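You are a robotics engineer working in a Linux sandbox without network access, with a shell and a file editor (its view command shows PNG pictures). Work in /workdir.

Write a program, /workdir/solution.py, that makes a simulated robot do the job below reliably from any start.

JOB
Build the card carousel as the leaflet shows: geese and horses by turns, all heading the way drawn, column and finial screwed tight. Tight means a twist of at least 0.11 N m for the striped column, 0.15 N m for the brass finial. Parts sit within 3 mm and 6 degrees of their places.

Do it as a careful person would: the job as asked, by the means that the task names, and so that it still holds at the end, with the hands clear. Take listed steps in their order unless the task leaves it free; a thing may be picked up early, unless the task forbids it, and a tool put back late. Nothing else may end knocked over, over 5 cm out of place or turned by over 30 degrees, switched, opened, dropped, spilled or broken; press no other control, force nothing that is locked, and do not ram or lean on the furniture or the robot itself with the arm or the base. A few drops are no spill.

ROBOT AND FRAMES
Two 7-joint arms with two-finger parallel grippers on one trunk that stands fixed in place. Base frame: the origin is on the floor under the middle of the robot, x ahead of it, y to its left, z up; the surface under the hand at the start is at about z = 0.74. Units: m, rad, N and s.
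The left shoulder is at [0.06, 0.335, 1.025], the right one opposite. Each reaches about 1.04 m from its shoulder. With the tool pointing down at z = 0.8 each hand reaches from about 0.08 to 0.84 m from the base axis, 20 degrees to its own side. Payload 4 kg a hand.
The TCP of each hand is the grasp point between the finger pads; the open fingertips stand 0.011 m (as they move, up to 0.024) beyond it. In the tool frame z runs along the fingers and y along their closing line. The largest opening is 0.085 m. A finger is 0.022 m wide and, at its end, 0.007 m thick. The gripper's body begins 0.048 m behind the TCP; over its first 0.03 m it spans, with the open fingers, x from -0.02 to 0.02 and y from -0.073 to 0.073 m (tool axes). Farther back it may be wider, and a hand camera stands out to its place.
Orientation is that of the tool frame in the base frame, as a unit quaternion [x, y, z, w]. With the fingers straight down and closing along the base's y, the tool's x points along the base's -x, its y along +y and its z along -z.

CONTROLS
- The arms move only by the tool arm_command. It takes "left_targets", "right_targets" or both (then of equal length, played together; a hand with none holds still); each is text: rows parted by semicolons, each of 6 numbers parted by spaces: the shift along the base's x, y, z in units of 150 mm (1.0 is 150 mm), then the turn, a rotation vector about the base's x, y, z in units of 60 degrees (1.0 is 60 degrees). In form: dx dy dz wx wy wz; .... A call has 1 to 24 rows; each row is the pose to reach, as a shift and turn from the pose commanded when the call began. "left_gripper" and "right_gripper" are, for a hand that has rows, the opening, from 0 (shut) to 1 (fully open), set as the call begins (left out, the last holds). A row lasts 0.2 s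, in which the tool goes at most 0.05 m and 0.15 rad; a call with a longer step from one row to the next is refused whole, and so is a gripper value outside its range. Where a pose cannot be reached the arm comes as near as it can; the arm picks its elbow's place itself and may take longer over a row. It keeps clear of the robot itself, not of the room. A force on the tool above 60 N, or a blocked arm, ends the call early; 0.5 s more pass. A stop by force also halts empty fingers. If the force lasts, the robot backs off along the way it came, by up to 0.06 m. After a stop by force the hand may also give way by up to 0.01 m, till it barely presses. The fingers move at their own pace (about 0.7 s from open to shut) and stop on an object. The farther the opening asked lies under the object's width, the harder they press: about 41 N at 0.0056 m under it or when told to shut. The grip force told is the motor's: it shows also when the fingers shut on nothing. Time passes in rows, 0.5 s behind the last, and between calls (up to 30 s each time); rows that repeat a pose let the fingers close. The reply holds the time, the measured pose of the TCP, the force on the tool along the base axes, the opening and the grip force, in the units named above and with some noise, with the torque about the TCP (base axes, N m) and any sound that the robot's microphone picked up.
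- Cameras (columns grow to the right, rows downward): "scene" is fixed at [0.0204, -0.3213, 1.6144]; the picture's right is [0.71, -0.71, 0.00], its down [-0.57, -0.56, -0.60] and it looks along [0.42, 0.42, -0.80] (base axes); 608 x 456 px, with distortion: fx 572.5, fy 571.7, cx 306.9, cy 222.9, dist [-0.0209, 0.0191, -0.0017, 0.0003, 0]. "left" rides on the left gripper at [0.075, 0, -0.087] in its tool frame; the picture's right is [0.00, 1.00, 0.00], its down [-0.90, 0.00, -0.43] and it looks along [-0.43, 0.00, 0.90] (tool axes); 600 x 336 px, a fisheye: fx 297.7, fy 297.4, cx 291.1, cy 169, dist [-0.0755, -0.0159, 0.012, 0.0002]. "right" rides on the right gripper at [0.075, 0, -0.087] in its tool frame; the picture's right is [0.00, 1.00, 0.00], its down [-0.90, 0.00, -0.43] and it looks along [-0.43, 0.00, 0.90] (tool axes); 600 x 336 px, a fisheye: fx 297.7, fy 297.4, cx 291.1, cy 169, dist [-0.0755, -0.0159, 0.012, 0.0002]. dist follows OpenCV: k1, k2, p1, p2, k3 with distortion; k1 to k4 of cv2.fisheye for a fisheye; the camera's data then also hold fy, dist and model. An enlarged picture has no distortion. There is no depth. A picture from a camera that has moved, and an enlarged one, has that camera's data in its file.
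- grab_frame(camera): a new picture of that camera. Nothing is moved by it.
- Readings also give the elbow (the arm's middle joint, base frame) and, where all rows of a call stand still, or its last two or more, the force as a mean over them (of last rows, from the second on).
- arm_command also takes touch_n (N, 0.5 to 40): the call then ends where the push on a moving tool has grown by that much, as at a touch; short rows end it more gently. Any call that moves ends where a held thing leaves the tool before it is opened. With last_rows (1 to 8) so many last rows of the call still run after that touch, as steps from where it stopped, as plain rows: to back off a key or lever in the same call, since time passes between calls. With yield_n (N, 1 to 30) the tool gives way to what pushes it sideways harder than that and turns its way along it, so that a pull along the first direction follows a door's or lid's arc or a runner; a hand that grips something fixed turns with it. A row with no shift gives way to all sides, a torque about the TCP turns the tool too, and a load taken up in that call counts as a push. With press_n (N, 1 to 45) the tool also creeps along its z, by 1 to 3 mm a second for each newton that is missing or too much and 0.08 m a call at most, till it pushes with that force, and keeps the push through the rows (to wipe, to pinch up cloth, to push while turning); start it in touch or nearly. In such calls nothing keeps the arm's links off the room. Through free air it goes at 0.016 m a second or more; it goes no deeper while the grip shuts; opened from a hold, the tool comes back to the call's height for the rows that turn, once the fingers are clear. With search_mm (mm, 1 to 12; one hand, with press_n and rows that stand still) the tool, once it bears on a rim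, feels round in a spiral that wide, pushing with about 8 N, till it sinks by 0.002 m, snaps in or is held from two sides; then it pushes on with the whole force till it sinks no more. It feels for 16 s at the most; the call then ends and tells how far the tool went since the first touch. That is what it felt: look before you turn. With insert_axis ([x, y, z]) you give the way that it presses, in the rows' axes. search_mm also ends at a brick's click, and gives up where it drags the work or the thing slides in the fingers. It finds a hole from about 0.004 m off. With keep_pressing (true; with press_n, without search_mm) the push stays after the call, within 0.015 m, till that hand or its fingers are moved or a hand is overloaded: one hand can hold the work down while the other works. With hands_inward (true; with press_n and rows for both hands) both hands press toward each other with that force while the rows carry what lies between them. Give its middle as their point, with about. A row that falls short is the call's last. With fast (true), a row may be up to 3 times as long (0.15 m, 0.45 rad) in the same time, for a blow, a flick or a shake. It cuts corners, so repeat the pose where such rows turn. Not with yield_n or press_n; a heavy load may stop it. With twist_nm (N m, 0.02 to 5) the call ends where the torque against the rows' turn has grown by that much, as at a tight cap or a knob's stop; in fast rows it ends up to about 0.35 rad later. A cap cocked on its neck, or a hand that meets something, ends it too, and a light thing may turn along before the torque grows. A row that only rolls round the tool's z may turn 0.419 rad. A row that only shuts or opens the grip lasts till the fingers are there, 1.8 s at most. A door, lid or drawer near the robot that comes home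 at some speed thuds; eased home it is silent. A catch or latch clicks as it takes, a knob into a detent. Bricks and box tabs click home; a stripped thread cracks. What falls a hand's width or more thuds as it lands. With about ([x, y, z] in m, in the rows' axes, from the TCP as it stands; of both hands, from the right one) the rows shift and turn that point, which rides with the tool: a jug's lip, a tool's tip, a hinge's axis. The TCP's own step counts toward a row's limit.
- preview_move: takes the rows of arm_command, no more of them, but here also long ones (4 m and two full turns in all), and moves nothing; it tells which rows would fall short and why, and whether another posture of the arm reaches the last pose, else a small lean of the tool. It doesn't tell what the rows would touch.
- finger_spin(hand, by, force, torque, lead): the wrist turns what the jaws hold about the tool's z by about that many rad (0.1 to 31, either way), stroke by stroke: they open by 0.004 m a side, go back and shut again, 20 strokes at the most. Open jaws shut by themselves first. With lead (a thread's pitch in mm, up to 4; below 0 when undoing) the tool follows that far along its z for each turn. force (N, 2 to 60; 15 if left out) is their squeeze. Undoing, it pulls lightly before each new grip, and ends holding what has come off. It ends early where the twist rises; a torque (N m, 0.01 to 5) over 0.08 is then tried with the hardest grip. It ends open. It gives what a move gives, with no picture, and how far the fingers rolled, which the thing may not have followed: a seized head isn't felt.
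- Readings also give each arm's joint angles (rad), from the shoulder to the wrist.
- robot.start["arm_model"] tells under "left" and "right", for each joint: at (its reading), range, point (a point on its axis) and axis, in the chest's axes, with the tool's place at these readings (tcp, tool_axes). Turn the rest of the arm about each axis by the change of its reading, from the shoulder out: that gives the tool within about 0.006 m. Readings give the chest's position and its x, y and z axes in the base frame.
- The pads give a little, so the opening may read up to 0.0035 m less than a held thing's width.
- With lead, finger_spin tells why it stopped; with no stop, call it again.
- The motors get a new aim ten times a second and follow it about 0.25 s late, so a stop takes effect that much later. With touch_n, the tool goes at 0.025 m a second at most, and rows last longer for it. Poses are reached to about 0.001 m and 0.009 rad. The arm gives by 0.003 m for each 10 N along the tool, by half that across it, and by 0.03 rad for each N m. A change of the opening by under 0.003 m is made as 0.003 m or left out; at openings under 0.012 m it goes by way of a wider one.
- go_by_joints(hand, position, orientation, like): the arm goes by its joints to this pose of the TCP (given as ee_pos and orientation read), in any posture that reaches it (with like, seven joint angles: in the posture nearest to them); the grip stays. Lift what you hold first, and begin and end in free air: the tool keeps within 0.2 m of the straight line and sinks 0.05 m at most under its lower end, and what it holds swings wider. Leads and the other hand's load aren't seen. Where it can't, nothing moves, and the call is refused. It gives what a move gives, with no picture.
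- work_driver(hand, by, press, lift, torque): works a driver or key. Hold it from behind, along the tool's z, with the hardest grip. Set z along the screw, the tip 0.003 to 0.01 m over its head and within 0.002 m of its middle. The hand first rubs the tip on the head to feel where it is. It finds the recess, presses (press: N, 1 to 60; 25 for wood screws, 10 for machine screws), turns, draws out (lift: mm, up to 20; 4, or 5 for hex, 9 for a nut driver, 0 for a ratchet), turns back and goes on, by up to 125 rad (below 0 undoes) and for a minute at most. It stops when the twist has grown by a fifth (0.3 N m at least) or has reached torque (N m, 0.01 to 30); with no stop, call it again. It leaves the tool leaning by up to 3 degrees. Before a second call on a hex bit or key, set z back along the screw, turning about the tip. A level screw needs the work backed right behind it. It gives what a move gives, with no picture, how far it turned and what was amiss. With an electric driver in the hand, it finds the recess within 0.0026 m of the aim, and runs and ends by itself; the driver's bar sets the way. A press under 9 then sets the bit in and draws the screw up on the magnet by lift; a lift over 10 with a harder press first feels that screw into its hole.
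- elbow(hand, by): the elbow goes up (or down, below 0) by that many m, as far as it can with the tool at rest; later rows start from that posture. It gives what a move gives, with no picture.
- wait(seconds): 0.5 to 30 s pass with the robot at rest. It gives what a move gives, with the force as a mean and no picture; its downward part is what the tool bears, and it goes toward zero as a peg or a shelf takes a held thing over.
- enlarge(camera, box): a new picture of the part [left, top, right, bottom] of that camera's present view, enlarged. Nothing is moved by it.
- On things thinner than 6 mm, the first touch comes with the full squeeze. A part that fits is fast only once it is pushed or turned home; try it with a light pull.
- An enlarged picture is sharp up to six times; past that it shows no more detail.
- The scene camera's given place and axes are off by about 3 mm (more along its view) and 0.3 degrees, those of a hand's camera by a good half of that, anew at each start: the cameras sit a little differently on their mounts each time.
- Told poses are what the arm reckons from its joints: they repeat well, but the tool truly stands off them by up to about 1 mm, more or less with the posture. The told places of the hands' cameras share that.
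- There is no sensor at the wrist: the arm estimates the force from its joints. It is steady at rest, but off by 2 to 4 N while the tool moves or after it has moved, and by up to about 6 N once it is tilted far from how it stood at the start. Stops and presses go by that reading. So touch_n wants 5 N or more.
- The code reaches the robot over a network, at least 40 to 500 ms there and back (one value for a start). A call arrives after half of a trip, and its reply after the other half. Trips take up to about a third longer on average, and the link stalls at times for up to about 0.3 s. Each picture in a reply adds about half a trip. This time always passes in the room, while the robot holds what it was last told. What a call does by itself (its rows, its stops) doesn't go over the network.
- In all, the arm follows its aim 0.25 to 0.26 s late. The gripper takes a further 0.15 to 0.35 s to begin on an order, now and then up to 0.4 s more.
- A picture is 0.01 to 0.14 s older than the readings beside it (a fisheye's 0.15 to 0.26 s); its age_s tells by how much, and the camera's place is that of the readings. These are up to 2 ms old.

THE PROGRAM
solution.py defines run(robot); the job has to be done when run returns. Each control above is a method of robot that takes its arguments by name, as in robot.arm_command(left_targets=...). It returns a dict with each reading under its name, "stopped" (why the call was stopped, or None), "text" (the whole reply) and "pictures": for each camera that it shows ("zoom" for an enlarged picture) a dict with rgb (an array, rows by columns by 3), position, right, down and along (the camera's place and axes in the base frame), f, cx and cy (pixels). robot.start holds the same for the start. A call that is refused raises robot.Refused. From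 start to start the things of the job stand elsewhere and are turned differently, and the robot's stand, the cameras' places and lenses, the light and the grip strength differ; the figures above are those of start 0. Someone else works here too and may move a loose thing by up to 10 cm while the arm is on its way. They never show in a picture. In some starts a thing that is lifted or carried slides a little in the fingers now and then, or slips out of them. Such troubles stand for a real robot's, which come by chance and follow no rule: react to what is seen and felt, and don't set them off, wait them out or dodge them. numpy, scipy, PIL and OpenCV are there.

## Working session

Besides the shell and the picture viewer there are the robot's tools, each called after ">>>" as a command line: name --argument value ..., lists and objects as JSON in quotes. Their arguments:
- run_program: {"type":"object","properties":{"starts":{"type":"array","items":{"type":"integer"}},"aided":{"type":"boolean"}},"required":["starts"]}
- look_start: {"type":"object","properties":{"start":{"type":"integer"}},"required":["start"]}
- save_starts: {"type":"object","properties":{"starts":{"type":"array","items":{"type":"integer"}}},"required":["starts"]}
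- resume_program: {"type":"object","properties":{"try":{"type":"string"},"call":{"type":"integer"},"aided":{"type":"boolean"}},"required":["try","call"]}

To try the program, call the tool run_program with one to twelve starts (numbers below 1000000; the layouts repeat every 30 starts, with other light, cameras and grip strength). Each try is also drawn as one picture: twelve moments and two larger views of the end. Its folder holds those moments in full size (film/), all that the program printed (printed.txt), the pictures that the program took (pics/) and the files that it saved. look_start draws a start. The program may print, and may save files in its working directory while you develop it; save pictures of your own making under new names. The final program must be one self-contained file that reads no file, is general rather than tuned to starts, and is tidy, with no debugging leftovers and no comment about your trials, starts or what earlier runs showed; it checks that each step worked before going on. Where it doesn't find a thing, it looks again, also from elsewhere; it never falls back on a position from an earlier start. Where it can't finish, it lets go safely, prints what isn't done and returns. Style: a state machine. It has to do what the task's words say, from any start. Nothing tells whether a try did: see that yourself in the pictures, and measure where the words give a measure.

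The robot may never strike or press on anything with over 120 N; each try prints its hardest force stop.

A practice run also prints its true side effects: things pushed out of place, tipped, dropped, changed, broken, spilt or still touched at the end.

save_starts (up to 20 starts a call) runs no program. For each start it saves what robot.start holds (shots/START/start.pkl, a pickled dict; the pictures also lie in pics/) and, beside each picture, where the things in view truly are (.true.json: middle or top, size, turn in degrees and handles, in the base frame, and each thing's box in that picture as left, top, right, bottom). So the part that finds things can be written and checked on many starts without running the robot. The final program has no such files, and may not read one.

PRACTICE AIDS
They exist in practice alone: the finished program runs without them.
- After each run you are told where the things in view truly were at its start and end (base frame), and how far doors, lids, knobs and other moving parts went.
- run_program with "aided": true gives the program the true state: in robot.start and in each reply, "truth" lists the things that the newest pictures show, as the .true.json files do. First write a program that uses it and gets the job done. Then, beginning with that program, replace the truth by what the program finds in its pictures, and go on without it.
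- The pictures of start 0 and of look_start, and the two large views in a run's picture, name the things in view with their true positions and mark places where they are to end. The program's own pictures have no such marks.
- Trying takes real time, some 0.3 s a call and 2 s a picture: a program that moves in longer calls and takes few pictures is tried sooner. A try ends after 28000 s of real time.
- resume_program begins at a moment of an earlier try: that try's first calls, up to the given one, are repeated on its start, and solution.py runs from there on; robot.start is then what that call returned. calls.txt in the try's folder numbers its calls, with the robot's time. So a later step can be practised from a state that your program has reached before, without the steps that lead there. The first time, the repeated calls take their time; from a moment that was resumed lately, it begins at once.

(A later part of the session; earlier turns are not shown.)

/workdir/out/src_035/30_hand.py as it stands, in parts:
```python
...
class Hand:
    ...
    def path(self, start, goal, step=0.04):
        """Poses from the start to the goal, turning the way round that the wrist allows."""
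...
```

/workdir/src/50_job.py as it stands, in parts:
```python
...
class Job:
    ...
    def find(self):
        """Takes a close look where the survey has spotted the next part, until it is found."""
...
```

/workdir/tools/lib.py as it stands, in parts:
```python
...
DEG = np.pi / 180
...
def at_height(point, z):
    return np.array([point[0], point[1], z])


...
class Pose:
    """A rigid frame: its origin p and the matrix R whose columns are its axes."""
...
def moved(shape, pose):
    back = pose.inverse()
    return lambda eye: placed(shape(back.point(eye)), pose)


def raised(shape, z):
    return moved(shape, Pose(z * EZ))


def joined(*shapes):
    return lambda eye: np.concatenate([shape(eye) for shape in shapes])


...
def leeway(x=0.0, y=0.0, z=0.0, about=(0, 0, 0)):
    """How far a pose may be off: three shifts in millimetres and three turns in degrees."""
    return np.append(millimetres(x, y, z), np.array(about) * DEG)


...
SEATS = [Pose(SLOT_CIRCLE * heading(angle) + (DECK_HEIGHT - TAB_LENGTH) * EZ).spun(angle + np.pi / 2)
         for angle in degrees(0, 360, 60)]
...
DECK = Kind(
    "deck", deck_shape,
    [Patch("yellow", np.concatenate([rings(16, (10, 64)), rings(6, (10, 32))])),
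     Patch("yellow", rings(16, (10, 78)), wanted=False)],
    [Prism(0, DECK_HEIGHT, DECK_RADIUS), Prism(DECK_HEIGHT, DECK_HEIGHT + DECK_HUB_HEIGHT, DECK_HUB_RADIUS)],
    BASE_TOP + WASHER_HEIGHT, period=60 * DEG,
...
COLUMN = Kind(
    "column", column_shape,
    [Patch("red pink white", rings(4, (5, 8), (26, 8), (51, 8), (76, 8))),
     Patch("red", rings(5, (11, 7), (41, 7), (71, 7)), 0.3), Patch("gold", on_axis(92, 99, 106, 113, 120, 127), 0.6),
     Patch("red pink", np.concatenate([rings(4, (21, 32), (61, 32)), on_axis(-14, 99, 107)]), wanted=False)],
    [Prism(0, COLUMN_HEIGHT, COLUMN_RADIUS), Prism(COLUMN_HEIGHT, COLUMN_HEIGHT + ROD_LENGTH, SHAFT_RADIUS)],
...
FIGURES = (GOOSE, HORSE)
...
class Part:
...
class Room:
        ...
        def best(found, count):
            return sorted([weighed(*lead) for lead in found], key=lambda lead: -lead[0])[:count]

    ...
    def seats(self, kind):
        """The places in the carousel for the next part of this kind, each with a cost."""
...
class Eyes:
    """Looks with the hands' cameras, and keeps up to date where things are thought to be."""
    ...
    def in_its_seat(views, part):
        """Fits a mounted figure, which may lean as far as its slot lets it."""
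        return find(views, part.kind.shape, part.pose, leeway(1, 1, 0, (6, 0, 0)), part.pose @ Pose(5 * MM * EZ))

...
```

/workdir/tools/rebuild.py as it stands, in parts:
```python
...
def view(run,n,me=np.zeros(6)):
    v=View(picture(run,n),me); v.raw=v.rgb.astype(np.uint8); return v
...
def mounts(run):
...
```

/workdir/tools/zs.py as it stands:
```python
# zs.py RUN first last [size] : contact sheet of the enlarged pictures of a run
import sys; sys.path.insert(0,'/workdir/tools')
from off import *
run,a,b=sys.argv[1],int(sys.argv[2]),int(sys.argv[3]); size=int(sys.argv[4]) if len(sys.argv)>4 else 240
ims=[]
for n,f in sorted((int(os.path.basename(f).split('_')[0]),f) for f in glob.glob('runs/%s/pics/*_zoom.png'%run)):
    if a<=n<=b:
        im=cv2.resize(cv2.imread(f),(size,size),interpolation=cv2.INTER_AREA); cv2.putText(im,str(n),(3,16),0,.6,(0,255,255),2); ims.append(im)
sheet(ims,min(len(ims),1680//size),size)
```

View /workdir/out/a.png

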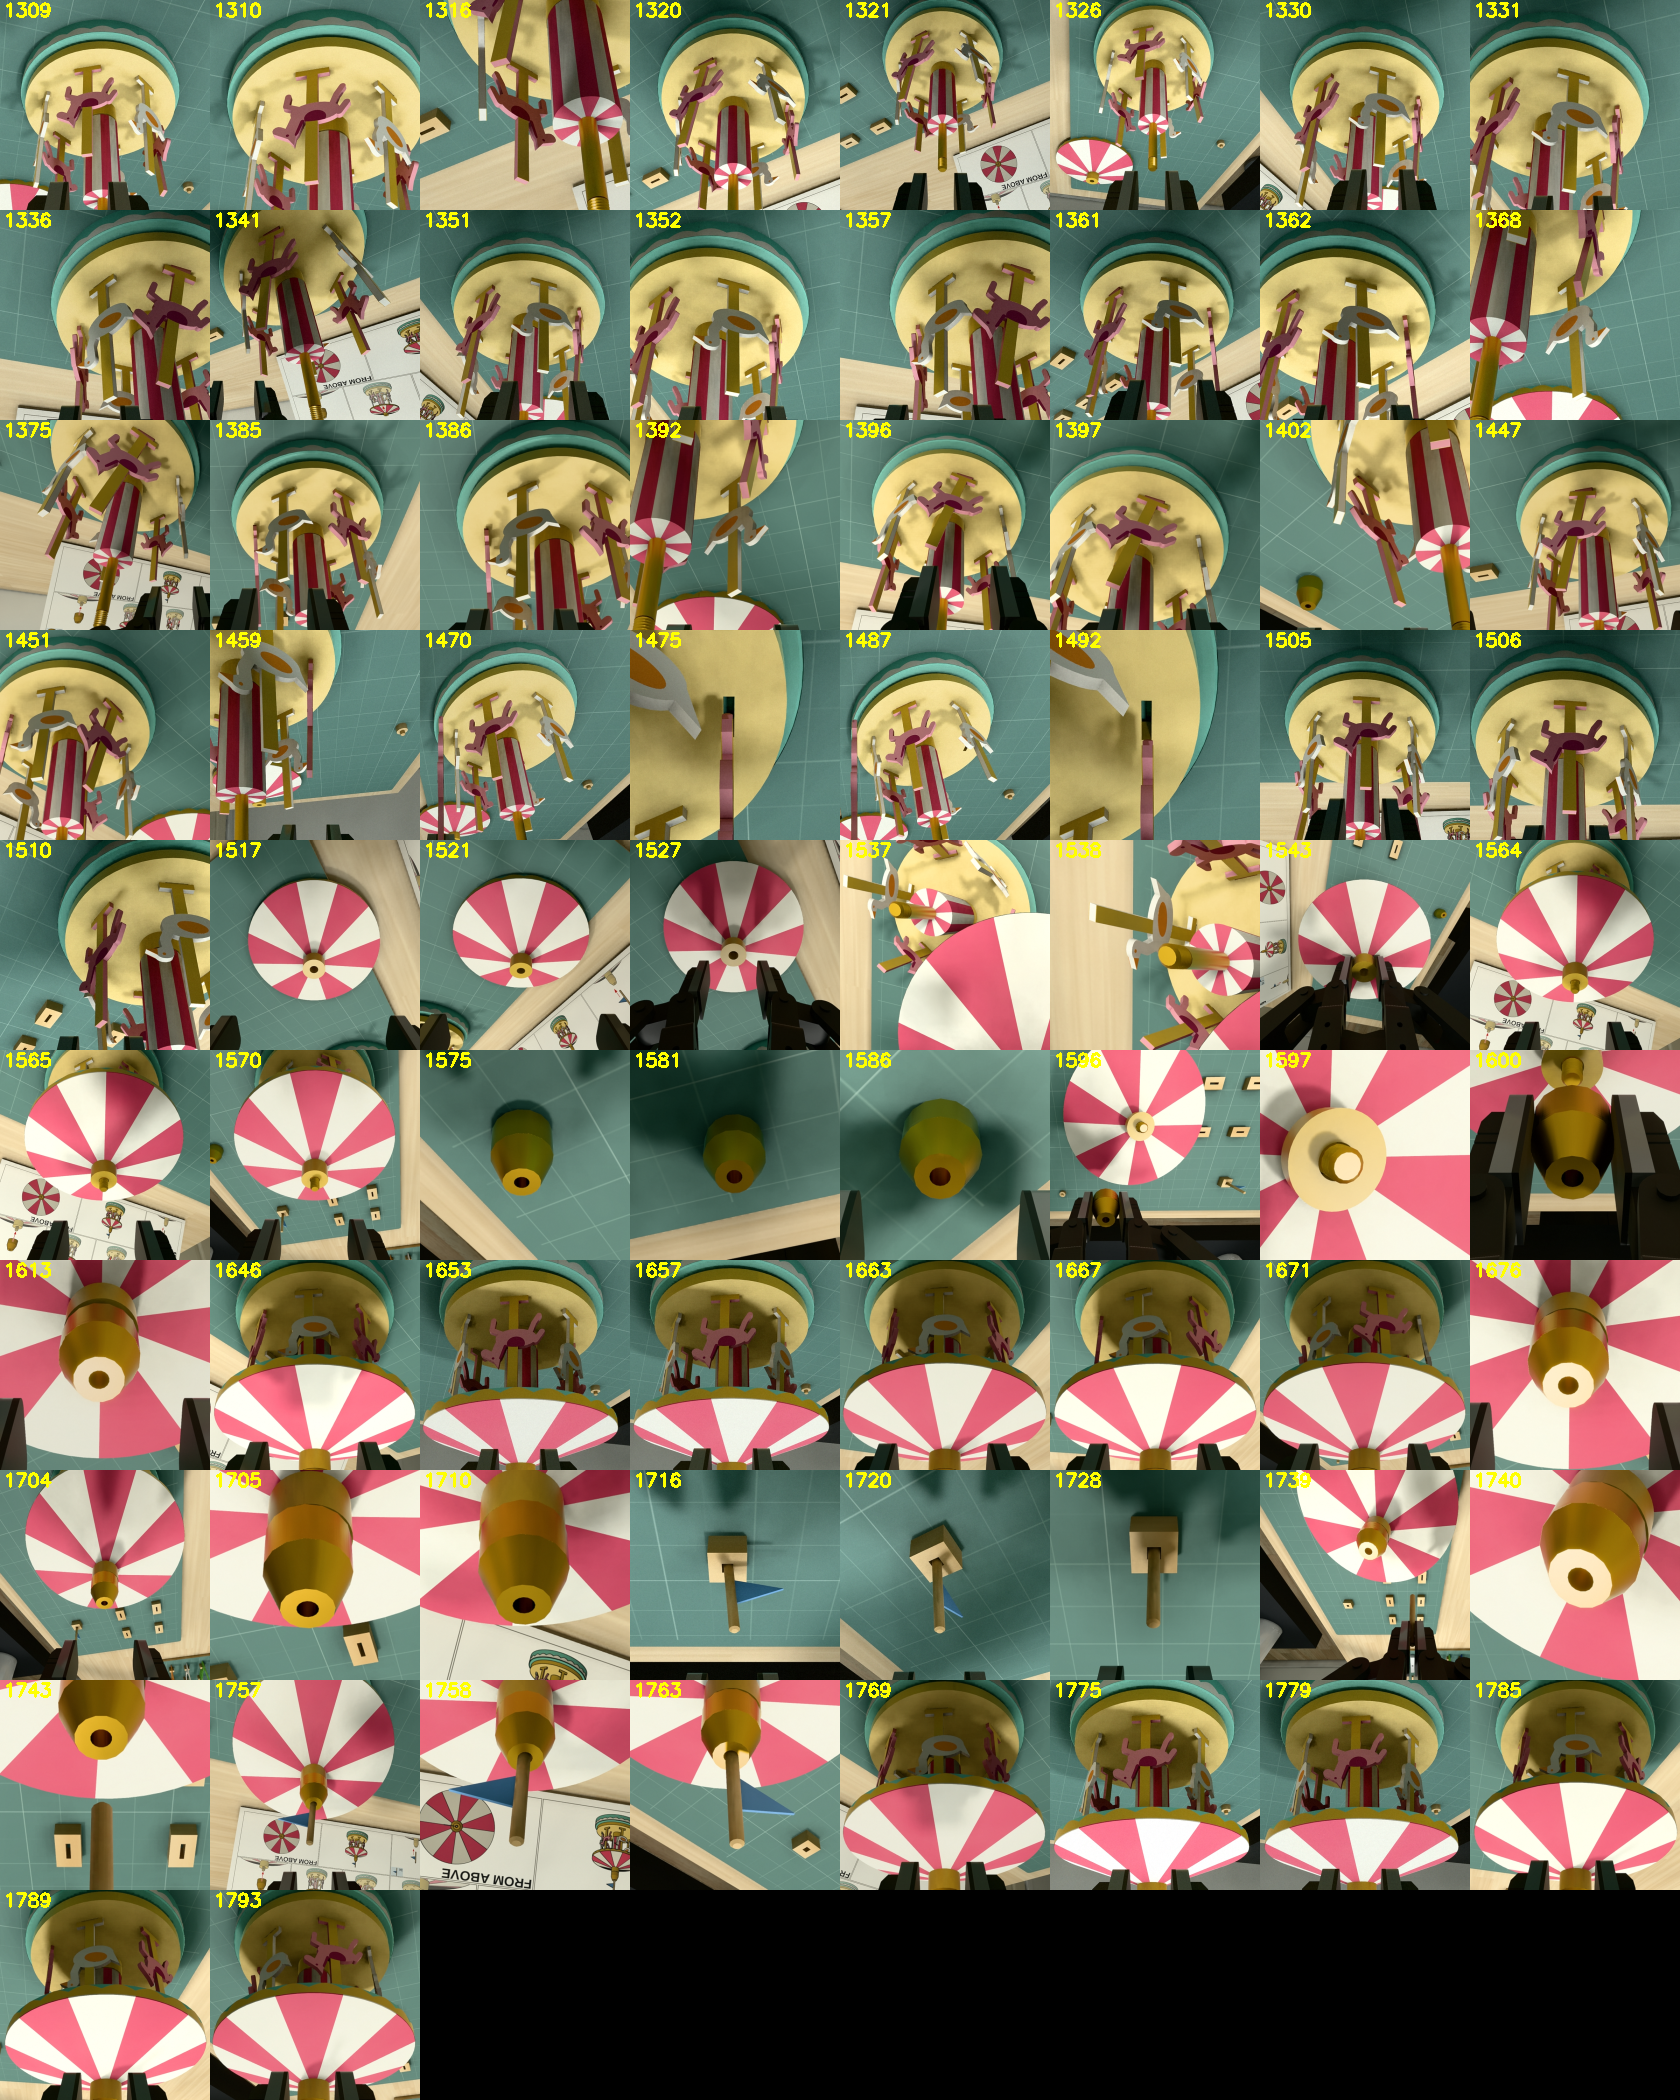

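```bash
cd /workdir && python tools/zs.py 080_start110 920 1300 240
```

```text
(no output)
```

View /workdir/out/a.png

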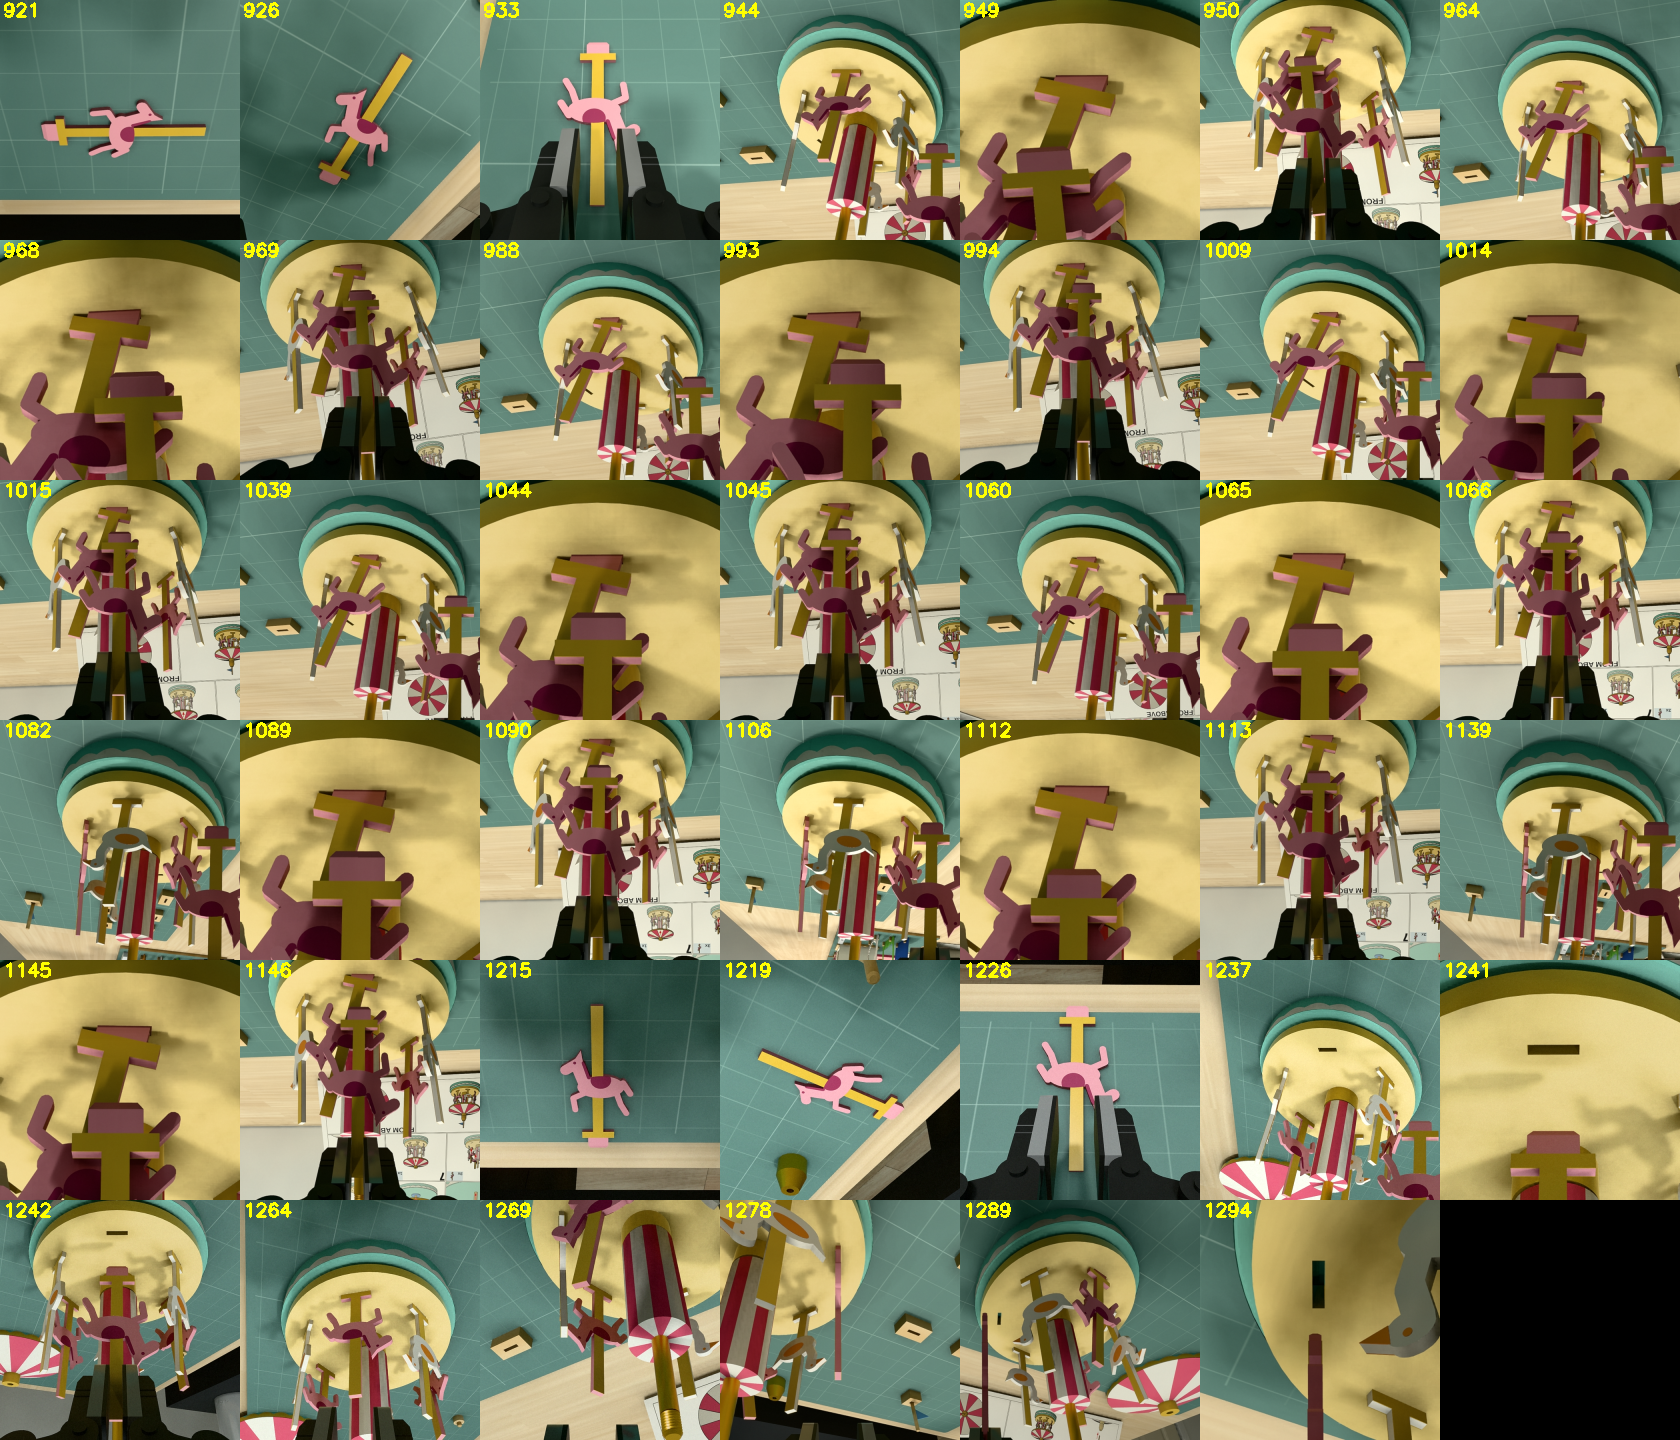

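```bash
cd /workdir && cat src/15_survey.py && sed -n 1,266p src/10_vision.py
```

```text
# ---------------------------------------------------------------- the survey

WORK_AREA = ((0.13, 0.97), (-0.60, 0.56))
CELL = 2 * MM
PLAIN_TINTS = [(0.07, -0.02), (0.16, -0.165), (-0.35, -0.05)]  # of paper, table and base


def above(value, limit, softness=0.05):
    return np.clip(0.5 + (value - limit) / (2 * softness), 0, 1)


def tints(rgb):
    """Lightness, and red and blue against green, all as logarithms."""
    logs = np.log(rgb + 5)
    return logs.mean(-1), logs[..., 0] - logs[..., 1], logs[..., 2] - logs[..., 1]


def colour_cast(views):
    """A camera's colour cast: the shift that lays the tints of paper, table and base on ones that it often sees."""
    rgb = np.concatenate([v.rgb[(unhidden(v) > 0) & (np.abs(v.rgb.max(2) - 165) < 85)] for v in views])
    bins = np.arange(-1.005, 1, 0.01)
    often = np.log1p(cv2.GaussianBlur(np.histogram2d(*tints(rgb)[1:], [bins, bins])[0], (0, 0), 1))
    casts = grid(0.01, 0.2 * EX, 0.2 * EY)[:, :2]
    return casts[sum(often[tuple(np.digitize(casts + tint, bins).T - 1)] for tint in PLAIN_TINTS).argmax()]


def unhidden(view):
    """1 where a whole picture shows the room, 0 at the open fingers and the dark border."""
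    down, across = np.indices(view.rgb.shape[:2]) - view.middle[::-1, None, None]
    fingers = (down > 0.1 * view.f) & (np.abs(across) > 0.27 * view.f)
    return (~fingers & (np.hypot(across, down) < 0.9 * view.f)).astype(np.float32)


def colour_layers(view, cast):
    """For each colour of the kit, how far each pixel shows it."""
    light, red, blue = tints(view.rgb)
    red, blue = red - cast[0], blue - cast[1]
    lit, glaring = above(view.rgb.max(2), 30, 10) * unhidden(view), above(view.rgb[..., 1], 235, 12)
    green = above(-red, 0.12) * above(-blue, -0.1) * above(blue, -0.25) * lit
    mat_light = np.median(light[green > 0.5]) if (green > 0.5).any() else 0.0
    layers = {
        "green": green,
        "mint": green * above(light - mat_light - 2.5 * (red + 0.23), 0.38, 0.12),
        "blue": above(blue, 0.12) * above(blue - red, 0.2),
        "red": above(red, 0.42, 0.1) * above(blue, -0.02),
        "pink": above(red, 0.16) * above(blue, -0.08),
        "white": above(-np.abs(red), -0.14) * above(-np.abs(blue), -0.13),
        "wood": above(red, 0.02) * above(-blue, 0.1),
        "yellow": above(red, -0.02) * above(-blue, 0.2 - 0.1 * glaring) * above(-blue - red, 0.02),
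        "gold": above(red, -0.02) * above(-blue, 0.4, 0.12) * above(-blue - red, 0.15),
    }
    return {"any": unhidden(view), **{name: (layer * lit).astype(np.float32) for name, layer in layers.items()}}


def any_of(layers, colours):
    return np.minimum(sum(layers[colour] for colour in colours.split()), 1)


class Patch:
    """Points of a part, of which at least a share show one of some colours (or, if not wanted, none of them)."""

    def __init__(self, colours, points, share=1.0, wanted=True):
        self.colours, self.points = colours, np.atleast_2d(points)
        self.share, self.wanted = share, wanted

    def merit(self, share):
        """From the share of its points that show the colours."""
        return 0.02 + 0.98 * np.minimum((share if self.wanted else 1 - share) / self.share, 1)


class Survey:
    """Whole pictures from several places, laid together over the work area at any height."""

    def __init__(self, views, casts):
        self.views = views
        self.layers = [colour_layers(view, cast) for view, cast in zip(views, casts)]
        self.coarse = [np.arange(low, high, 4 * CELL) for low, high in WORK_AREA]
        self.size = tuple(4 * len(axis) for axis in self.coarse)
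        self.corner = np.array([low for low, _ in WORK_AREA]) - 1.5 * CELL
        self.maps = {}

    def level(self, colours, z):
        """A map over x and y of how far these colours are seen at a height."""
        step = int(round((z - MAT_Z) / (4 * MM)))
        if (colours, step) not in self.maps:
            x, y = np.meshgrid(*self.coarse, indexing="ij")
            plane = np.stack([x, y, np.full_like(x, MAT_Z + step * 4 * MM)], -1)
            shown, seen = np.zeros((2,) + self.size, np.float32)
            for view, layers in zip(self.views, self.layers):
                at = cv2.resize(view.project(plane).astype(np.float32), self.size[::-1])
                shown += cv2.remap(any_of(layers, colours), at, None, cv2.INTER_LINEAR)
                seen += cv2.remap(layers["any"], at, None, cv2.INTER_LINEAR)
            self.maps[colours, step] = (255 * shown / np.maximum(seen, 1)).astype(np.uint8)
        return self.maps[colours, step]

    def match(self, patches, pose):
        """A map of how well the patches fit, for every shift of the pose in x and y."""
        total = np.ones(self.size, np.float32)
        for patch in patches:
            shown, seen = np.zeros((2,) + self.size, np.uint16)
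            for point in pose.point(patch.points):
                offsets = np.round(point[:2] / CELL).astype(int)
                to = tuple(slice(max(-k, 0), n - max(k, 0)) for k, n in zip(offsets, self.size))
                source = tuple(slice(max(k, 0), n - max(-k, 0)) for k, n in zip(offsets, self.size))
                shown[to] += self.level(patch.colours, point[2])[source]
                seen[to] += self.level("any", point[2])[source]
            total *= patch.merit(shown / np.maximum(seen, np.float32(0.6 * 255 * len(patch.points))))
        return total

    def search(self, patches, attitudes, likelihood=None, count=1, apart=30 * MM):
        """The best places of a part as (merit, pose), best first.

        attitudes are poses over the origin; likelihood tells of points how well the part may be there.
        """
        best, which = np.zeros(self.size, np.float32), np.zeros(self.size, int)
        for k, attitude in enumerate(attitudes):
            merit = cv2.GaussianBlur(self.match(patches, attitude), (0, 0), 0.7)
            which[merit > best] = k
            best = np.maximum(best, merit)
        places = np.dstack([*(np.indices(self.size) * CELL + self.corner[:, None, None]), np.zeros(self.size)])
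        if likelihood:
            best *= likelihood(places)
        found = []
        for _ in range(count):
            cell = np.unravel_index(best.argmax(), self.size)
            found.append((best[cell], attitudes[which[cell]].shifted(places[cell])))
            cv2.circle(best, (int(cell[1]), int(cell[0])), int(apart / CELL), 0, -1)
        return found


# ---------------------------------------------------------------- pictures

def through_fisheye(local, distortion):
    """Where points in a fisheye camera's axes are seen, in focal lengths from the picture's middle."""
    angle = np.minimum(np.arctan2(np.hypot(local[..., 0], local[..., 1]), local[..., 2]), 1.4)
    bent = angle * np.polyval(np.append(distortion[::-1], 1), angle ** 2)
    return bent[..., None] * unit(local[..., :2] + 1e-9)


class View:
    """A picture of a hand's camera, whole (a fisheye) or enlarged, with the poses of camera and tool."""

    def __init__(self, picture, mount_error):
        self.rgb = picture["rgb"].astype(np.float32)
        axes = np.array([picture["right"], picture["down"], picture["along"]]).T
        self.told = Pose(picture["position"], Rotation.from_matrix(axes).as_matrix())
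        self.tool = self.told @ CAMERA.inverse()
        self.f = picture["f"]
        self.middle = np.array([picture["cx"], picture["cy"]])
        self.fisheye = picture["dist"] if picture.get("model") == "fisheye" else None
        self.set_mount(mount_error)

    def set_mount(self, mount_error):
        self.camera = self.told.nudged(mount_error)
        self.eye = self.camera.p

    def project(self, points):
        local = (np.asarray(points) - self.eye) @ self.camera.R
        if self.fisheye is not None:
            return self.f * through_fisheye(local, self.fisheye) + self.middle
        return self.f * local[..., :2] / np.maximum(local[..., 2:], 1e-3) + self.middle

    def pixels_per_metre(self, point):
        return self.f / max((point - self.eye) @ self.camera.R[:, 2], 1e-3)

    def sample(self, pixels, image=None):
        """The values at these pixels; NaN outside the picture."""
        image = self.rgb if image is None else image
        flat = np.asarray(pixels, np.float32).reshape(-1, 2)
        padded = np.pad(flat, ((0, -len(flat) % 1024), (0, 0))).reshape(-1, 1024, 2)
        values = cv2.remap(image, padded, None, cv2.INTER_LINEAR, borderValue=(np.nan,) * 4)
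        return values.reshape((-1,) + image.shape[2:])[:len(flat)].reshape(np.shape(pixels)[:-1] + image.shape[2:])

    def colours(self, points):
        return self.sample(self.project(points))

    def blind(self, points):
        """Takes out of the picture what lies behind the body that these points span."""
        ahead = points[(points - self.eye) @ self.camera.R[:, 2] > 10 * MM]
        hidden = np.zeros(self.rgb.shape[:2], np.uint8)
        if len(ahead) > 2:
            cv2.fillConvexPoly(hidden, cv2.convexHull(self.project(ahead).astype(np.int32)), 1)
        self.rgb[hidden > 0] = np.nan


# ---------------------------------------------------------------- outlines
# An outline is an array (n, 2, 3): points on the edges of a part, each with its edge's direction.
# A shape is a function that gives a part's outline as an eye sees it, both in the part's frame.

def arc(centre, radius, count, start=0.0, end=2 * np.pi):
    angle = start + (np.arange(count) + 0.5) * (end - start) / count
    outward = np.stack([np.cos(angle), np.sin(angle), 0 * angle], 1)
    return np.stack([np.asarray(centre) + radius * outward, np.cross(EZ, outward)], 1)


def circle(z, radius, count):
    return arc(z * EZ, radius, count)


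def line(a, b, count):
    a, b = np.asarray(a, float), np.asarray(b, float)
    share = (np.arange(count)[:, None] + 0.5) / count
    return np.stack([a + share * (b - a), np.tile(unit(b - a), (count, 1))], 1)


def polygon(corners, spacing):
    """The edges from corner to corner."""
    return np.concatenate([line(a, b, max(1, int(np.linalg.norm(b - a) / spacing)))
                           for a, b in zip(corners[:-1], corners[1:])])


def flanks(eye, radius, low, high, count, narrowing=0.0):
    """The two sides of a cylinder or cone about z, as seen from the eye; none if it is seen end on."""
    off_axis, at_eye = np.hypot(eye[0], eye[1]), radius - narrowing * (eye[2] - low) / (high - low)
    if off_axis < abs(at_eye) + 0.1 * abs(eye[2] - high):
        return np.zeros((0, 2, 3))
    sides = [heading(bearing(eye) + sign * np.arccos(at_eye / off_axis)) for sign in (-1, 1)]
    return np.concatenate([line(radius * side + low * EZ, (radius - narrowing) * side + high * EZ, count)
                           for side in sides])


def facing_arc(eye, z, radius, count, far=False, half_span=75 * DEG):
    """The part of a circle about z that is nearest to the eye, or farthest from it."""
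    middle = bearing(eye) + (np.pi if far else 0.0)
    return arc(z * EZ, radius, count, middle - half_span, middle + half_span)


def steepness(eye, z):
    """The tangent of the angle at which the eye looks down on the point of the axis at this height."""
    return (eye[2] - z) / max(np.hypot(eye[0], eye[1]), MM)


def rim(eye, z, radius, count, side=1):
    """The upper or lower rim of a cylinder about z: all of it if its face is well seen, else its near side."""
    return circle(z, radius, 2 * count) if side * steepness(eye, z) > 0.3 else facing_arc(eye, z, radius, count)


def placed(outline, pose):
    return np.stack([pose.point(outline[:, 0]), outline[:, 1] @ pose.R.T], 1)


def moved(shape, pose):
    back = pose.inverse()
    return lambda eye: placed(shape(back.point(eye)), pose)


def raised(shape, z):
    return moved(shape, Pose(z * EZ))


def joined(*shapes):
    return lambda eye: np.concatenate([shape(eye) for shape in shapes])


def seen_outline(shape, pose, view):
    return moved(shape, pose)(view.eye)


def leeway(x=0.0, y=0.0, z=0.0, about=(0, 0, 0)):
    """How far a pose may be off: three shifts in millimetres and three turns in degrees."""
    return np.append(millimetres(x, y, z), np.array(about) * DEG)


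def image_normals(view, points, directions):
    """Where edges are in the picture, and the directions along them and across them."""
    pixels = view.project(points)
    along = unit(view.project(points + 1e-4 * directions) - pixels + 1e-12)
    return pixels, along, along[..., ::-1] * [1, -1]


class Edges:
    """For each point of an outline, the picture's edge that lies across it within reach (pixels)."""

    def __init__(self, view, outline, reach):
        pixels, along, self.normals = image_normals(view, outline[:, 0], outline[:, 1])
        steps = np.arange(-reach - 2.5, reach + 2.51, 0.5)
        grid = (pixels[:, None, None] + steps[:, None, None] * self.normals[:, None, None]
                + np.array([-1.5, 0, 1.5])[:, None] * along[:, None, None])
        profile = np.sqrt(view.sample(grid).mean(2) + 8)
        slope = np.linalg.norm(gaussian_filter1d(profile, 2, axis=1, order=1), axis=2)[:, 4:-4]
        steps = steps[4:-4]
        self.in_view = np.isfinite(slope).all(1)
        slope = np.nan_to_num(slope)
        peak = (slope[:, 1:-1] >= slope[:, :-2]) & (slope[:, 1:-1] > slope[:, 2:])
        merit = peak * np.minimum(slope[:, 1:-1], 0.5) * (1 - 0.5 * (steps[1:-1] / reach) ** 2)
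        best, rows = merit.argmax(1) + 1, np.arange(len(pixels))
        before, top, after = (slope[rows, best + k] for k in (-1, 0, 1))
        offset = steps[best] + 0.25 * (before - after) / np.minimum(before - 2 * top + after, -1e-9)
        self.found = self.in_view & peak.any(1) & (top > 0.05)
        self.pixels = pixels + np.where(self.found, offset, 0)[:, None] * self.normals

    def misfit(self, view, outline):
        return ((view.project(outline[:, 0]) - self.pixels) * self.normals).sum(1)[self.found]


def softened(misfits):
    """Misfits for a sum of squares in which those far above 1 count for little."""
    return np.sign(misfits) * np.sqrt(np.log1p(misfits ** 2))


def fit(views, shape, pose, freedom, frame):
    """Fits a part's outline to the edges close by.

    freedom holds how far the pose may be off, as three shifts and three turns in the frame's axes
    and about its origin. Several views may each be a little off, as the arm's told poses are.
    Returns the pose and the share of the outline that has an edge on it.
    """
    free = np.flatnonzero(freedom)
    in_frame, slack = frame.inverse() @ pose, 0.15 * MM * (len(views) > 1)

    def posed(values):
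        six = np.zeros(6)
        six[free] = values[:len(free)] * freedom[free]
        return frame.nudged(six) @ in_frame

    def as_seen(values):
        pose, slips = posed(values), slack * values[len(free):].reshape(-1, 2)
        return [pose.shifted(view.camera.R[:, :2] @ slip) for view, slip in zip(views, slips)]

    def misfits(values):
        return np.concatenate([edge.misfit(view, placed(outline, pose))
                               for view, outline, edge, pose in zip(views, outlines, edges, as_seen(values))])

    values, scale = np.zeros(len(free) + 2 * len(views)), np.mean([view.pixels_per_metre(pose.p) for view in views])
    for reach in (1.5 * MM, 0.7 * MM, 0.4 * MM):
        span, poses = max(2.0, np.ceil(reach * scale)), as_seen(values)
        outlines = [shape(pose.inverse().point(view.eye)) for view, pose in zip(views, poses)]
        edges = [Edges(view, placed(outline, pose), span) for view, outline, pose in zip(views, outlines, poses)]
        noise = max(0.5, 0.2 * span)
        values = least_squares(lambda x: np.append(softened(misfits(x) / noise), x), values, max_nfev=25).x
    on_edge = np.abs(misfits(values)) < max(0.9, 0.2 * MM * scale)
    return posed(values), on_edge.sum() / sum(max(e.in_view.sum(), 0.6 * len(e.in_view)) for e in edges)


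class Slopes:
    """A picture's changes of colour, blurred over a length at some point."""

    def __init__(self, view, point, length):
        self.view = view
        blur = max(1.0, length * view.pixels_per_metre(point))
        smooth = cv2.GaussianBlur(np.sqrt(np.nan_to_num(view.rgb) + 8), (0, 0), blur)
        hidden = cv2.dilate(np.isnan(view.rgb[..., :1]).astype(np.uint8), np.ones((2 * int(blur) + 1,) * 2))
        smooth[hidden > 0] = np.nan
        self.across, self.down = (cv2.Sobel(smooth, cv2.CV_32F, dx, 1 - dx) * blur / 8 for dx in (1, 0))

    def along(self, outline, poses):
        """How well the outline lies on edges at each of the stacked poses, from 0 to 1."""
        points, directions = (outline[:, k] @ poses.R.transpose(0, 2, 1) for k in (0, 1))
        pixels, _, normals = image_normals(self.view, poses.p[:, None] + points, directions)
        slope = (self.view.sample(pixels, self.across) * normals[..., :1]
                 + self.view.sample(pixels, self.down) * normals[..., 1:])
        strength = np.nan_to_num(np.sqrt(dot(slope, slope)), nan=0.05)
        return (strength / (strength + 0.3)).mean(1)


def find(views, shape, guess, spans, frame=None, blank=None):
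    """Finds a part by its outline; returns its pose and the share of the outline that has an edge on it.

    spans holds how far the guess may be off, as three shifts and three turns in the axes of the frame
    (or of the guess) and about its origin. blank is a further outline, on which no edges should lie.
    A swarm of poses is sifted on ever sharper pictures, and the best of them is fitted.
    """
    frame, spans = frame or guess, np.asarray(spans, float)
    in_frame, random = frame.inverse() @ guess, np.random.default_rng(0)
    size = np.linalg.norm(in_frame.point(shape(guess.inverse().point(views[0].eye))[:, 0]), axis=1).max()
    sweeps = spans * np.repeat([1, 0.6 * size], 3)
    free = np.flatnonzero(spans)
    count = 30 * int(np.clip(np.prod(sweeps[free] / (2.5 * MM)), 10 * len(free), 150))
    coarse = min((np.prod(2 * sweeps[free]) / count) ** (1 / len(free)), 4 * MM)
    swarm, best = random.uniform(-1, 1, (count, 6)), guess
    for step in np.geomspace(coarse, min(coarse, 0.4 * MM), 2 * len(free)):
        poses = Pose(frame.point(swarm[:, :3] * spans[:3]), frame.R @ turns(swarm[:, 3:] * spans[3:])) @ in_frame
        scores = np.zeros(count)
        for view in views:
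            slopes, eye = Slopes(view, frame.p, step / 2), best.inverse().point(view.eye)
            scores += slopes.along(shape(eye)[::1 + (step > MM)], poses)
            scores -= 0.4 * slopes.along(blank(eye), poses) if blank else 0
        fittest = np.argsort(-scores)[:count // 30]
        best, swarm = poses[fittest[0]], np.tile(swarm[fittest], (30, 1))
        steps = random.normal(size=(count, 6)) * step / np.maximum(sweeps, step)
        steps[:len(fittest)] = 0
        swarm = np.clip(swarm + steps * random.uniform(0, 1.5, (count, 1)), -1, 1)
        leaps = np.arange(2 * count // 3, count)
        swarm[leaps, random.choice(free, len(leaps))] = random.uniform(-1, 1, len(leaps))
    return fit(views, shape, best, np.minimum(spans / 2, np.repeat([3 * MM, 3 * DEG], 3)), best @ in_frame.inverse())


def grid(step, *spans):
    """Shifts on a grid that reaches to either side along each of the spanning vectors."""
    shifts = np.zeros((1, 3))
    for span in spans:
        count = round(np.linalg.norm(span) / step)
        shifts = (shifts[:, None] + np.arange(-count, count + 1)[:, None] * step * unit(span)).reshape(-1, 3)
    return shifts
```

```bash
cd /workdir && cat src/20_shapes.py && sed -n 200,246p src/30_hand.py
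```

```text
# ---------------------------------------------------------------- the parts' shapes
# A part's origin is the middle of its foot, and its z points up as it is mounted.

def base_shape(eye):
    return circle(BASE_HEIGHT - BASE_BEVEL, BASE_RADIUS, 120)


def shaft_shape(eye):
    """The tip of the spindle or of the column's rod, with the origin at its end."""
    return np.concatenate([circle(0, TIP_RADIUS, 20), circle(-SHAFT_BEVEL, SHAFT_RADIUS, 20),
                           flanks(eye, SHAFT_RADIUS, -10 * MM, -SHAFT_BEVEL, 8)])


def washer_shape(eye):
    face, back = (WASHER_HEIGHT, 0.0) if eye[2] > WASHER_HEIGHT / 2 else (0.0, WASHER_HEIGHT)
    return np.concatenate([circle(face, WASHER_RADIUS, 40), facing_arc(eye, back, WASHER_RADIUS, 16, False, 55 * DEG),
                           circle(face, BORE_RADIUS, 16), facing_arc(eye, back, BORE_RADIUS, 6, True, 50 * DEG)])


def slot_shape(eye):
    """A slot in the deck, in the frame of the figure that stands in it."""
    corners = np.array([(1, 1), (-1, 1), (-1, -1), (1, -1), (1, 1)]) * [SLOT_LENGTH / 2, SLOT_WIDTH / 2]
    return polygon(np.column_stack([corners, np.full(5, TAB_LENGTH)]), 2 * MM)


# The figures' seats in the deck's frame: they head anticlockwise, as seen from above.
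SEATS = [Pose(SLOT_CIRCLE * heading(angle) + (DECK_HEIGHT - TAB_LENGTH) * EZ).spun(angle + np.pi / 2)
         for angle in degrees(0, 360, 60)]


def disc_shape(eye):
    """The deck without its slots."""
    hub_top = DECK_HEIGHT + DECK_HUB_HEIGHT
    return np.concatenate([circle(DECK_HEIGHT, DECK_RADIUS, 70), circle(hub_top, DECK_HUB_RADIUS, 24)])


deck_shape = joined(disc_shape, *[moved(slot_shape, seat) for seat in SEATS])


def column_shape(eye):
    tip = COLUMN_HEIGHT + ROD_LENGTH
    hidden = np.clip(-COLUMN_RADIUS * steepness(eye, COLUMN_HEIGHT), 0, 40 * MM)
    return np.concatenate([rim(eye, 0, COLUMN_RADIUS, 12, -1), flanks(eye, COLUMN_RADIUS, 0, COLUMN_HEIGHT, 16),
                           rim(eye, COLUMN_HEIGHT, COLUMN_RADIUS, 12), rim(eye, tip, TIP_RADIUS, 6),
                           flanks(eye, SHAFT_RADIUS, COLUMN_HEIGHT + hidden + 2 * MM, tip - SHAFT_BEVEL, 10)])


def canopy_shape(eye):
    return np.concatenate([circle(CANOPY_RIM, CANOPY_RADIUS, 70), circle(CANOPY_HEIGHT, CANOPY_HUB_RADIUS, 24),
                           circle(CANOPY_HEIGHT, BORE_RADIUS, 12)])


def socket_shape(eye):
    """The finial's top with the hole for the flag, with the origin in the hole's mouth."""
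    return np.concatenate([circle(0, FINIAL_TOP_RADIUS, 20), circle(0, FINIAL_BORE, 16)])


def finial_shape(eye):
    top_seen, narrowing = steepness(eye, FINIAL_HEIGHT) > 0.3, FINIAL_RADIUS - FINIAL_TOP_RADIUS
    return np.concatenate([rim(eye, 0, FINIAL_RADIUS, 14, -1), flanks(eye, FINIAL_RADIUS, 0, FINIAL_WAIST, 6),
                           flanks(eye, FINIAL_RADIUS, FINIAL_WAIST, FINIAL_HEIGHT, 6, narrowing),
                           rim(eye, FINIAL_HEIGHT, FINIAL_TOP_RADIUS, 10),
                           circle(FINIAL_HEIGHT, FINIAL_BORE, 12)[:12 * top_seen]])


def in_plane(*corners):
    """Points in the plane of a flat part, from millimetres along its x and z."""
    return np.array([(x, 0, z) for x, z in corners]) * MM


def card(corners, thickness=3.2 * MM, spacing=2.5 * MM):
    """The shape of a flat piece; its edge runs anticlockwise through the corners, seen from -y."""
    edge = polygon(corners, spacing)

    def shape(eye):
        edge_seen = dot(np.cross(edge[:, 1], -EY), eye - edge[:, 0]) > 0
        return np.concatenate([placed(edge[edge_seen | (eye[1] / face > 1)], Pose(face * EY))
                               for face in (-thickness / 2, thickness / 2)])
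    return shape


LOWER_POLE = in_plane((11, 9.6), (11, 14.1), (3.5, 14.1), (3.5, 37))
lower_pole_shape = joined(card(LOWER_POLE, spacing=1.5 * MM), card(LOWER_POLE[::-1] * [-1, 1, 1], spacing=1.5 * MM))
upper_pole_shape = card(in_plane((3.5, 59), (3.5, 101.1), (-3.5, 101.1), (-3.5, 59)))
GOOSE_BODY = in_plane((-22.9, 58.1), (-19.6, 49.1), (-18.7, 45.1), (-16.3, 41.4), (-10.4, 38.2), (-2.2, 36.9),
                      (5, 38.3), (10.9, 42), (13.3, 46.5), (12.1, 51.2), (15, 58.5), (14.5, 65.2), (17.1, 66.7),
                      (22.9, 67.5), (16, 72.2), (13.4, 73.4), (9, 72), (7.9, 68.8), (8.9, 59.5), (7, 55), (3.6, 56.4),
                      (-3.1, 57.3), (-10.4, 56.2), (-16.3, 53), (-22.9, 58.1))
HORSE_BODY = in_plane((-20.6, 42.1), (-16.5, 47.6), (-13.8, 44.1), (-20.7, 29.3), (-18.4, 27.3), (-13.3, 35.6),
                      (-10.9, 42.9), (-1.9, 41), (8.1, 43.2), (13.9, 40.2), (13.1, 31.8), (15.2, 30.4), (16.7, 31.7),
                      (17.9, 42.2), (12.1, 45.5), (12.9, 48.7), (12.4, 51.8), (15.3, 60.1), (20.7, 57.9), (23.5, 61.2),
                      (21.6, 64), (13.4, 69), (10, 74.2), (9, 67.4), (7.5, 64.7), (4.7, 56.4), (-2.1, 57.1), (-9, 56.5),
                      (-14.4, 54), (-17.3, 54), (-23.2, 44.3), (-20.6, 42.1))


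def tab_shape(eye):
    """The foot of a figure, seen edge on."""
    side = np.sign(eye[0])
    tip = millimetres((5.5, -1.5, 2.5), (5.5, -0.6, 0), (5.5, 0.6, 0), (5.5, 1.5, 2.5)) * [side, 1, 1]
    tip[[0, 3], 0] = 7 * MM * side
    sides = [line(millimetres(11 * side, y, 9.6), millimetres(11 * side, y, 14.1), 5) for y in (-1.6, 1.6)]
    return np.concatenate([polygon(tip, 0.4 * MM)] + sides)


def beyond_tab(eye):
    """Where the sides of a figure seen edge on would run on, past its tab."""
    x = 5.5 * np.sign(eye[0])
    return np.concatenate([line(millimetres(x, y, -1), millimetres(x, y, -5), 5) for y in (-1.5, 1.5)])


PENNANT = in_plane((2.5, 23.9), (25.5, 31.9), (2.5, 39.9))


def flag_shape(eye):
    pennant = card(PENNANT, thickness=1.2 * MM, spacing=2 * MM)
    return np.concatenate([flanks(eye, FLAG_RADIUS, 13 * MM, FLAG_LENGTH - 2 * MM, 14), pennant(eye),
                           facing_arc(eye, FLAG_LENGTH - MM, FLAG_RADIUS, 8, far=eye[2] > FLAG_LENGTH)])


def flag_foot_shape(eye):
    return np.concatenate([flanks(eye, FLAG_RADIUS, 2 * MM, 20 * MM, 10), facing_arc(eye, 1.5 * MM, FLAG_RADIUS, 12)])


def long_end_shape(eye):
    """The stretch by which the flag's pole is longer below the pennant than above it."""
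    return flanks(eye, FLAG_RADIUS, 1.5 * MM, 6 * MM, 10)


def beyond_flag_foot(eye):
    return flanks(eye, FLAG_RADIUS, -6 * MM, -2 * MM, 5)
        angles = np.linspace(0, angle, int(abs(angle) / step) + 2)
        return self.send([np.append(np.zeros(5), a) for a in (*angles, angle)], **options)

    def grip(self, opening):
        self.send([np.zeros(6)], **{f"{self.side}_gripper": float(np.clip(opening / FULL_OPENING, 0, 1))})

    def holds(self, grip):
        return max(grip.width - 4 * MM, 1.5 * MM) < self.width < grip.width + 3 * MM

    def glance(self):
        """A whole picture."""
        return View(self.link.call("grab_frame", camera=self.side)["pictures"][self.side], self.mount_error)

    def look(self, point, radius):
        """An enlarged picture of what lies within the radius about the point, without the fingers."""
        local = (self.pose @ CAMERA).inverse().point(point)
        middle = self.lens["f"] * through_fisheye(local, self.lens["dist"]) + [self.lens["cx"], self.lens["cy"]]
        size = np.array(self.lens["rgb"].shape[1::-1])
        widest = (0.9 * self.lens["f"] - abs(middle[0] - self.lens["cx"])) / np.sqrt(2)
        half = max(min(self.lens["f"] * np.arctan(radius / np.linalg.norm(local)), size.min() / 2, widest), 45)
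        middle = np.clip(middle, half, size - half)
        box = [int(round(v)) for v in (*(middle - half), *(middle + half))]
        view = View(self.link.call("enlarge", camera=self.side, box=box)["pictures"]["zoom"], self.mount_error)
        for finger in finger_surfaces(self.width):
            view.blind(view.tool.point(finger))
        return view

    def calibrate(self, views, shape, poses, height):
        """Finds how the camera truly sits on its mount, from views of a round part that stands at this height.

        poses are that part's poses as fitted in each view; returns its true pose.
        """
        edges = [Edges(v, seen_outline(shape, p, v), 3) for v, p in zip(views, poses)]
        start = Pose(at_height(np.mean([p.p for p in poses], 0), height))
        spread = np.array([2 * MM] * 3 + [0.12 * DEG] * 3 + [10 * MM, 10 * MM, 0.1 * MM, 0.03 * DEG, 0.03 * DEG, 0])

        def misfits(values):
            pose = start.nudged(values[6:] * spread[6:])
            for view in views:
                view.set_mount(values[:6] * spread[:6])
            return np.concatenate([e.misfit(v, seen_outline(shape, pose, v)) for v, e in zip(views, edges)])

        values = least_squares(lambda x: np.append(np.arctan(misfits(x) / 3), x), np.zeros(12)).x
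        if np.percentile(np.abs(misfits(values)), 85) > 2.5:
            raise Trouble(f"the {self.side} camera's views of the base do not agree")
        self.mount_error = values[:6] * spread[:6]
        return start.nudged(values[6:] * spread[6:])
```

```bash
cd /workdir && cat > tools/seats.py <<'E'
# seats.py RUN side n1,n2 ... : support of goose and horse in each seat
import sys; sys.path.insert(0,'/workdir/tools')
from rebuild import *
def matrix(run,ns,centre):
    m=mounts(run); best=None
    for side in ('left','right'):
        vs=[view(run,n,m[side]) for n in ns]
        shape=joined(raised(disc_shape,0),raised(column_shape,COLUMN.seat-DECK.seat))
        p,s=find(vs,shape,Pose(at_height(centre,DECK.seat)),leeway(12,12))
        if not best or s>best[0]: best=(s,p,vs,side)
    s,p,vs,side=best
    shape=joined(*[moved(joined(lower_pole_shape,slot_shape),seat) for seat in SEATS])
    p,s2=find(vs,shape,p,leeway(0,0,0,(0,0,31)))
    t=time.time()
    F=[[Eyes.in_its_seat(vs,Part(k,p@seat)) for seat in SEATS] for k in FIGURES]
    print(ns,side,'%.2f %.2f yaw %.0f'%(s,s2,p.yaw/DEG),'%.1fs'%(time.time()-t))
    for k,f in zip(FIGURES,F): print('  ',k.name,' '.join('%.2f(%.1f)'%(s,q.lean/DEG) for q,s in f))
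if __name__=='__main__':
    run=sys.argv[1]; c=mounts(run)['base'].p
    for a in sys.argv[2:]: matrix(run,[int(n) for n in a.split(',')],c)
E
python tools/seats.py 080_start110 582,589 745,750 1264,1269 1321,1326 1505,1510 1646,1653,1657 1775,1779
```

```text
[582, 589] right 0.59 0.34 yaw -7 5.7s
   goose 0.82(0.1) 0.15(0.8) 0.18(5.6) 0.15(6.1) 0.03(5.5) 0.21(2.0)
   horse 0.62(0.1) 0.14(0.0) 0.16(5.1) 0.10(3.3) 0.02(6.0) 0.19(3.3)
[745, 750] right 0.49 0.48 yaw -7 5.1s
   goose 0.59(0.1) 0.49(0.0) 0.64(0.1) 0.73(0.1) 0.81(4.2) 0.14(1.9)
   horse 0.44(0.0) 0.54(0.0) 0.51(0.1) 0.81(0.1) 0.68(4.3) 0.11(4.3)
[1264, 1269] right 0.65 0.41 yaw -4 5.2s
   goose 0.54(0.1) 0.34(0.1) 0.25(7.2) 0.27(2.6) 0.72(4.2) 0.60(0.1)
   horse 0.43(0.1) 0.43(0.3) 0.18(5.7) 0.22(1.9) 0.61(4.2) 0.55(0.0)
[1321, 1326] right 0.74 0.52 yaw -3 5.1s
   goose 0.79(0.2) 0.71(0.1) 0.63(4.2) 0.35(3.2) 0.67(4.1) 0.73(0.2)
   horse 0.70(0.2) 0.86(0.1) 0.49(4.2) 0.34(3.1) 0.54(4.1) 0.81(0.1)
[1505, 1510] right 0.64 0.42 yaw -6 5.3s
   goose 0.32(4.6) 0.31(4.1) 0.88(4.1) 0.71(0.0) 0.64(4.2) 0.48(4.1)
   horse 0.28(5.1) 0.36(4.0) 0.66(4.0) 0.72(0.0) 0.48(4.2) 0.52(4.1)
[1646, 1653, 1657] left 0.27 0.27 yaw -4 8.9s
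   goose 0.42(4.0) 0.28(4.3) 0.26(6.3) 0.27(1.2) 0.50(4.2) 0.42(3.4)
   horse 0.23(4.5) 0.39(4.6) 0.24(5.8) 0.28(0.2) 0.37(4.0) 0.47(2.7)
[1775, 1779] right 0.36 0.41 yaw -6 6.0s
   goose 0.73(3.9) 0.47(3.6) 0.18(4.1) 0.26(6.5) 0.73(4.0) 0.61(4.1)
   horse 0.56(3.9) 0.57(3.9) 0.19(6.4) 0.22(2.3) 0.52(4.0) 0.75(4.1)
```

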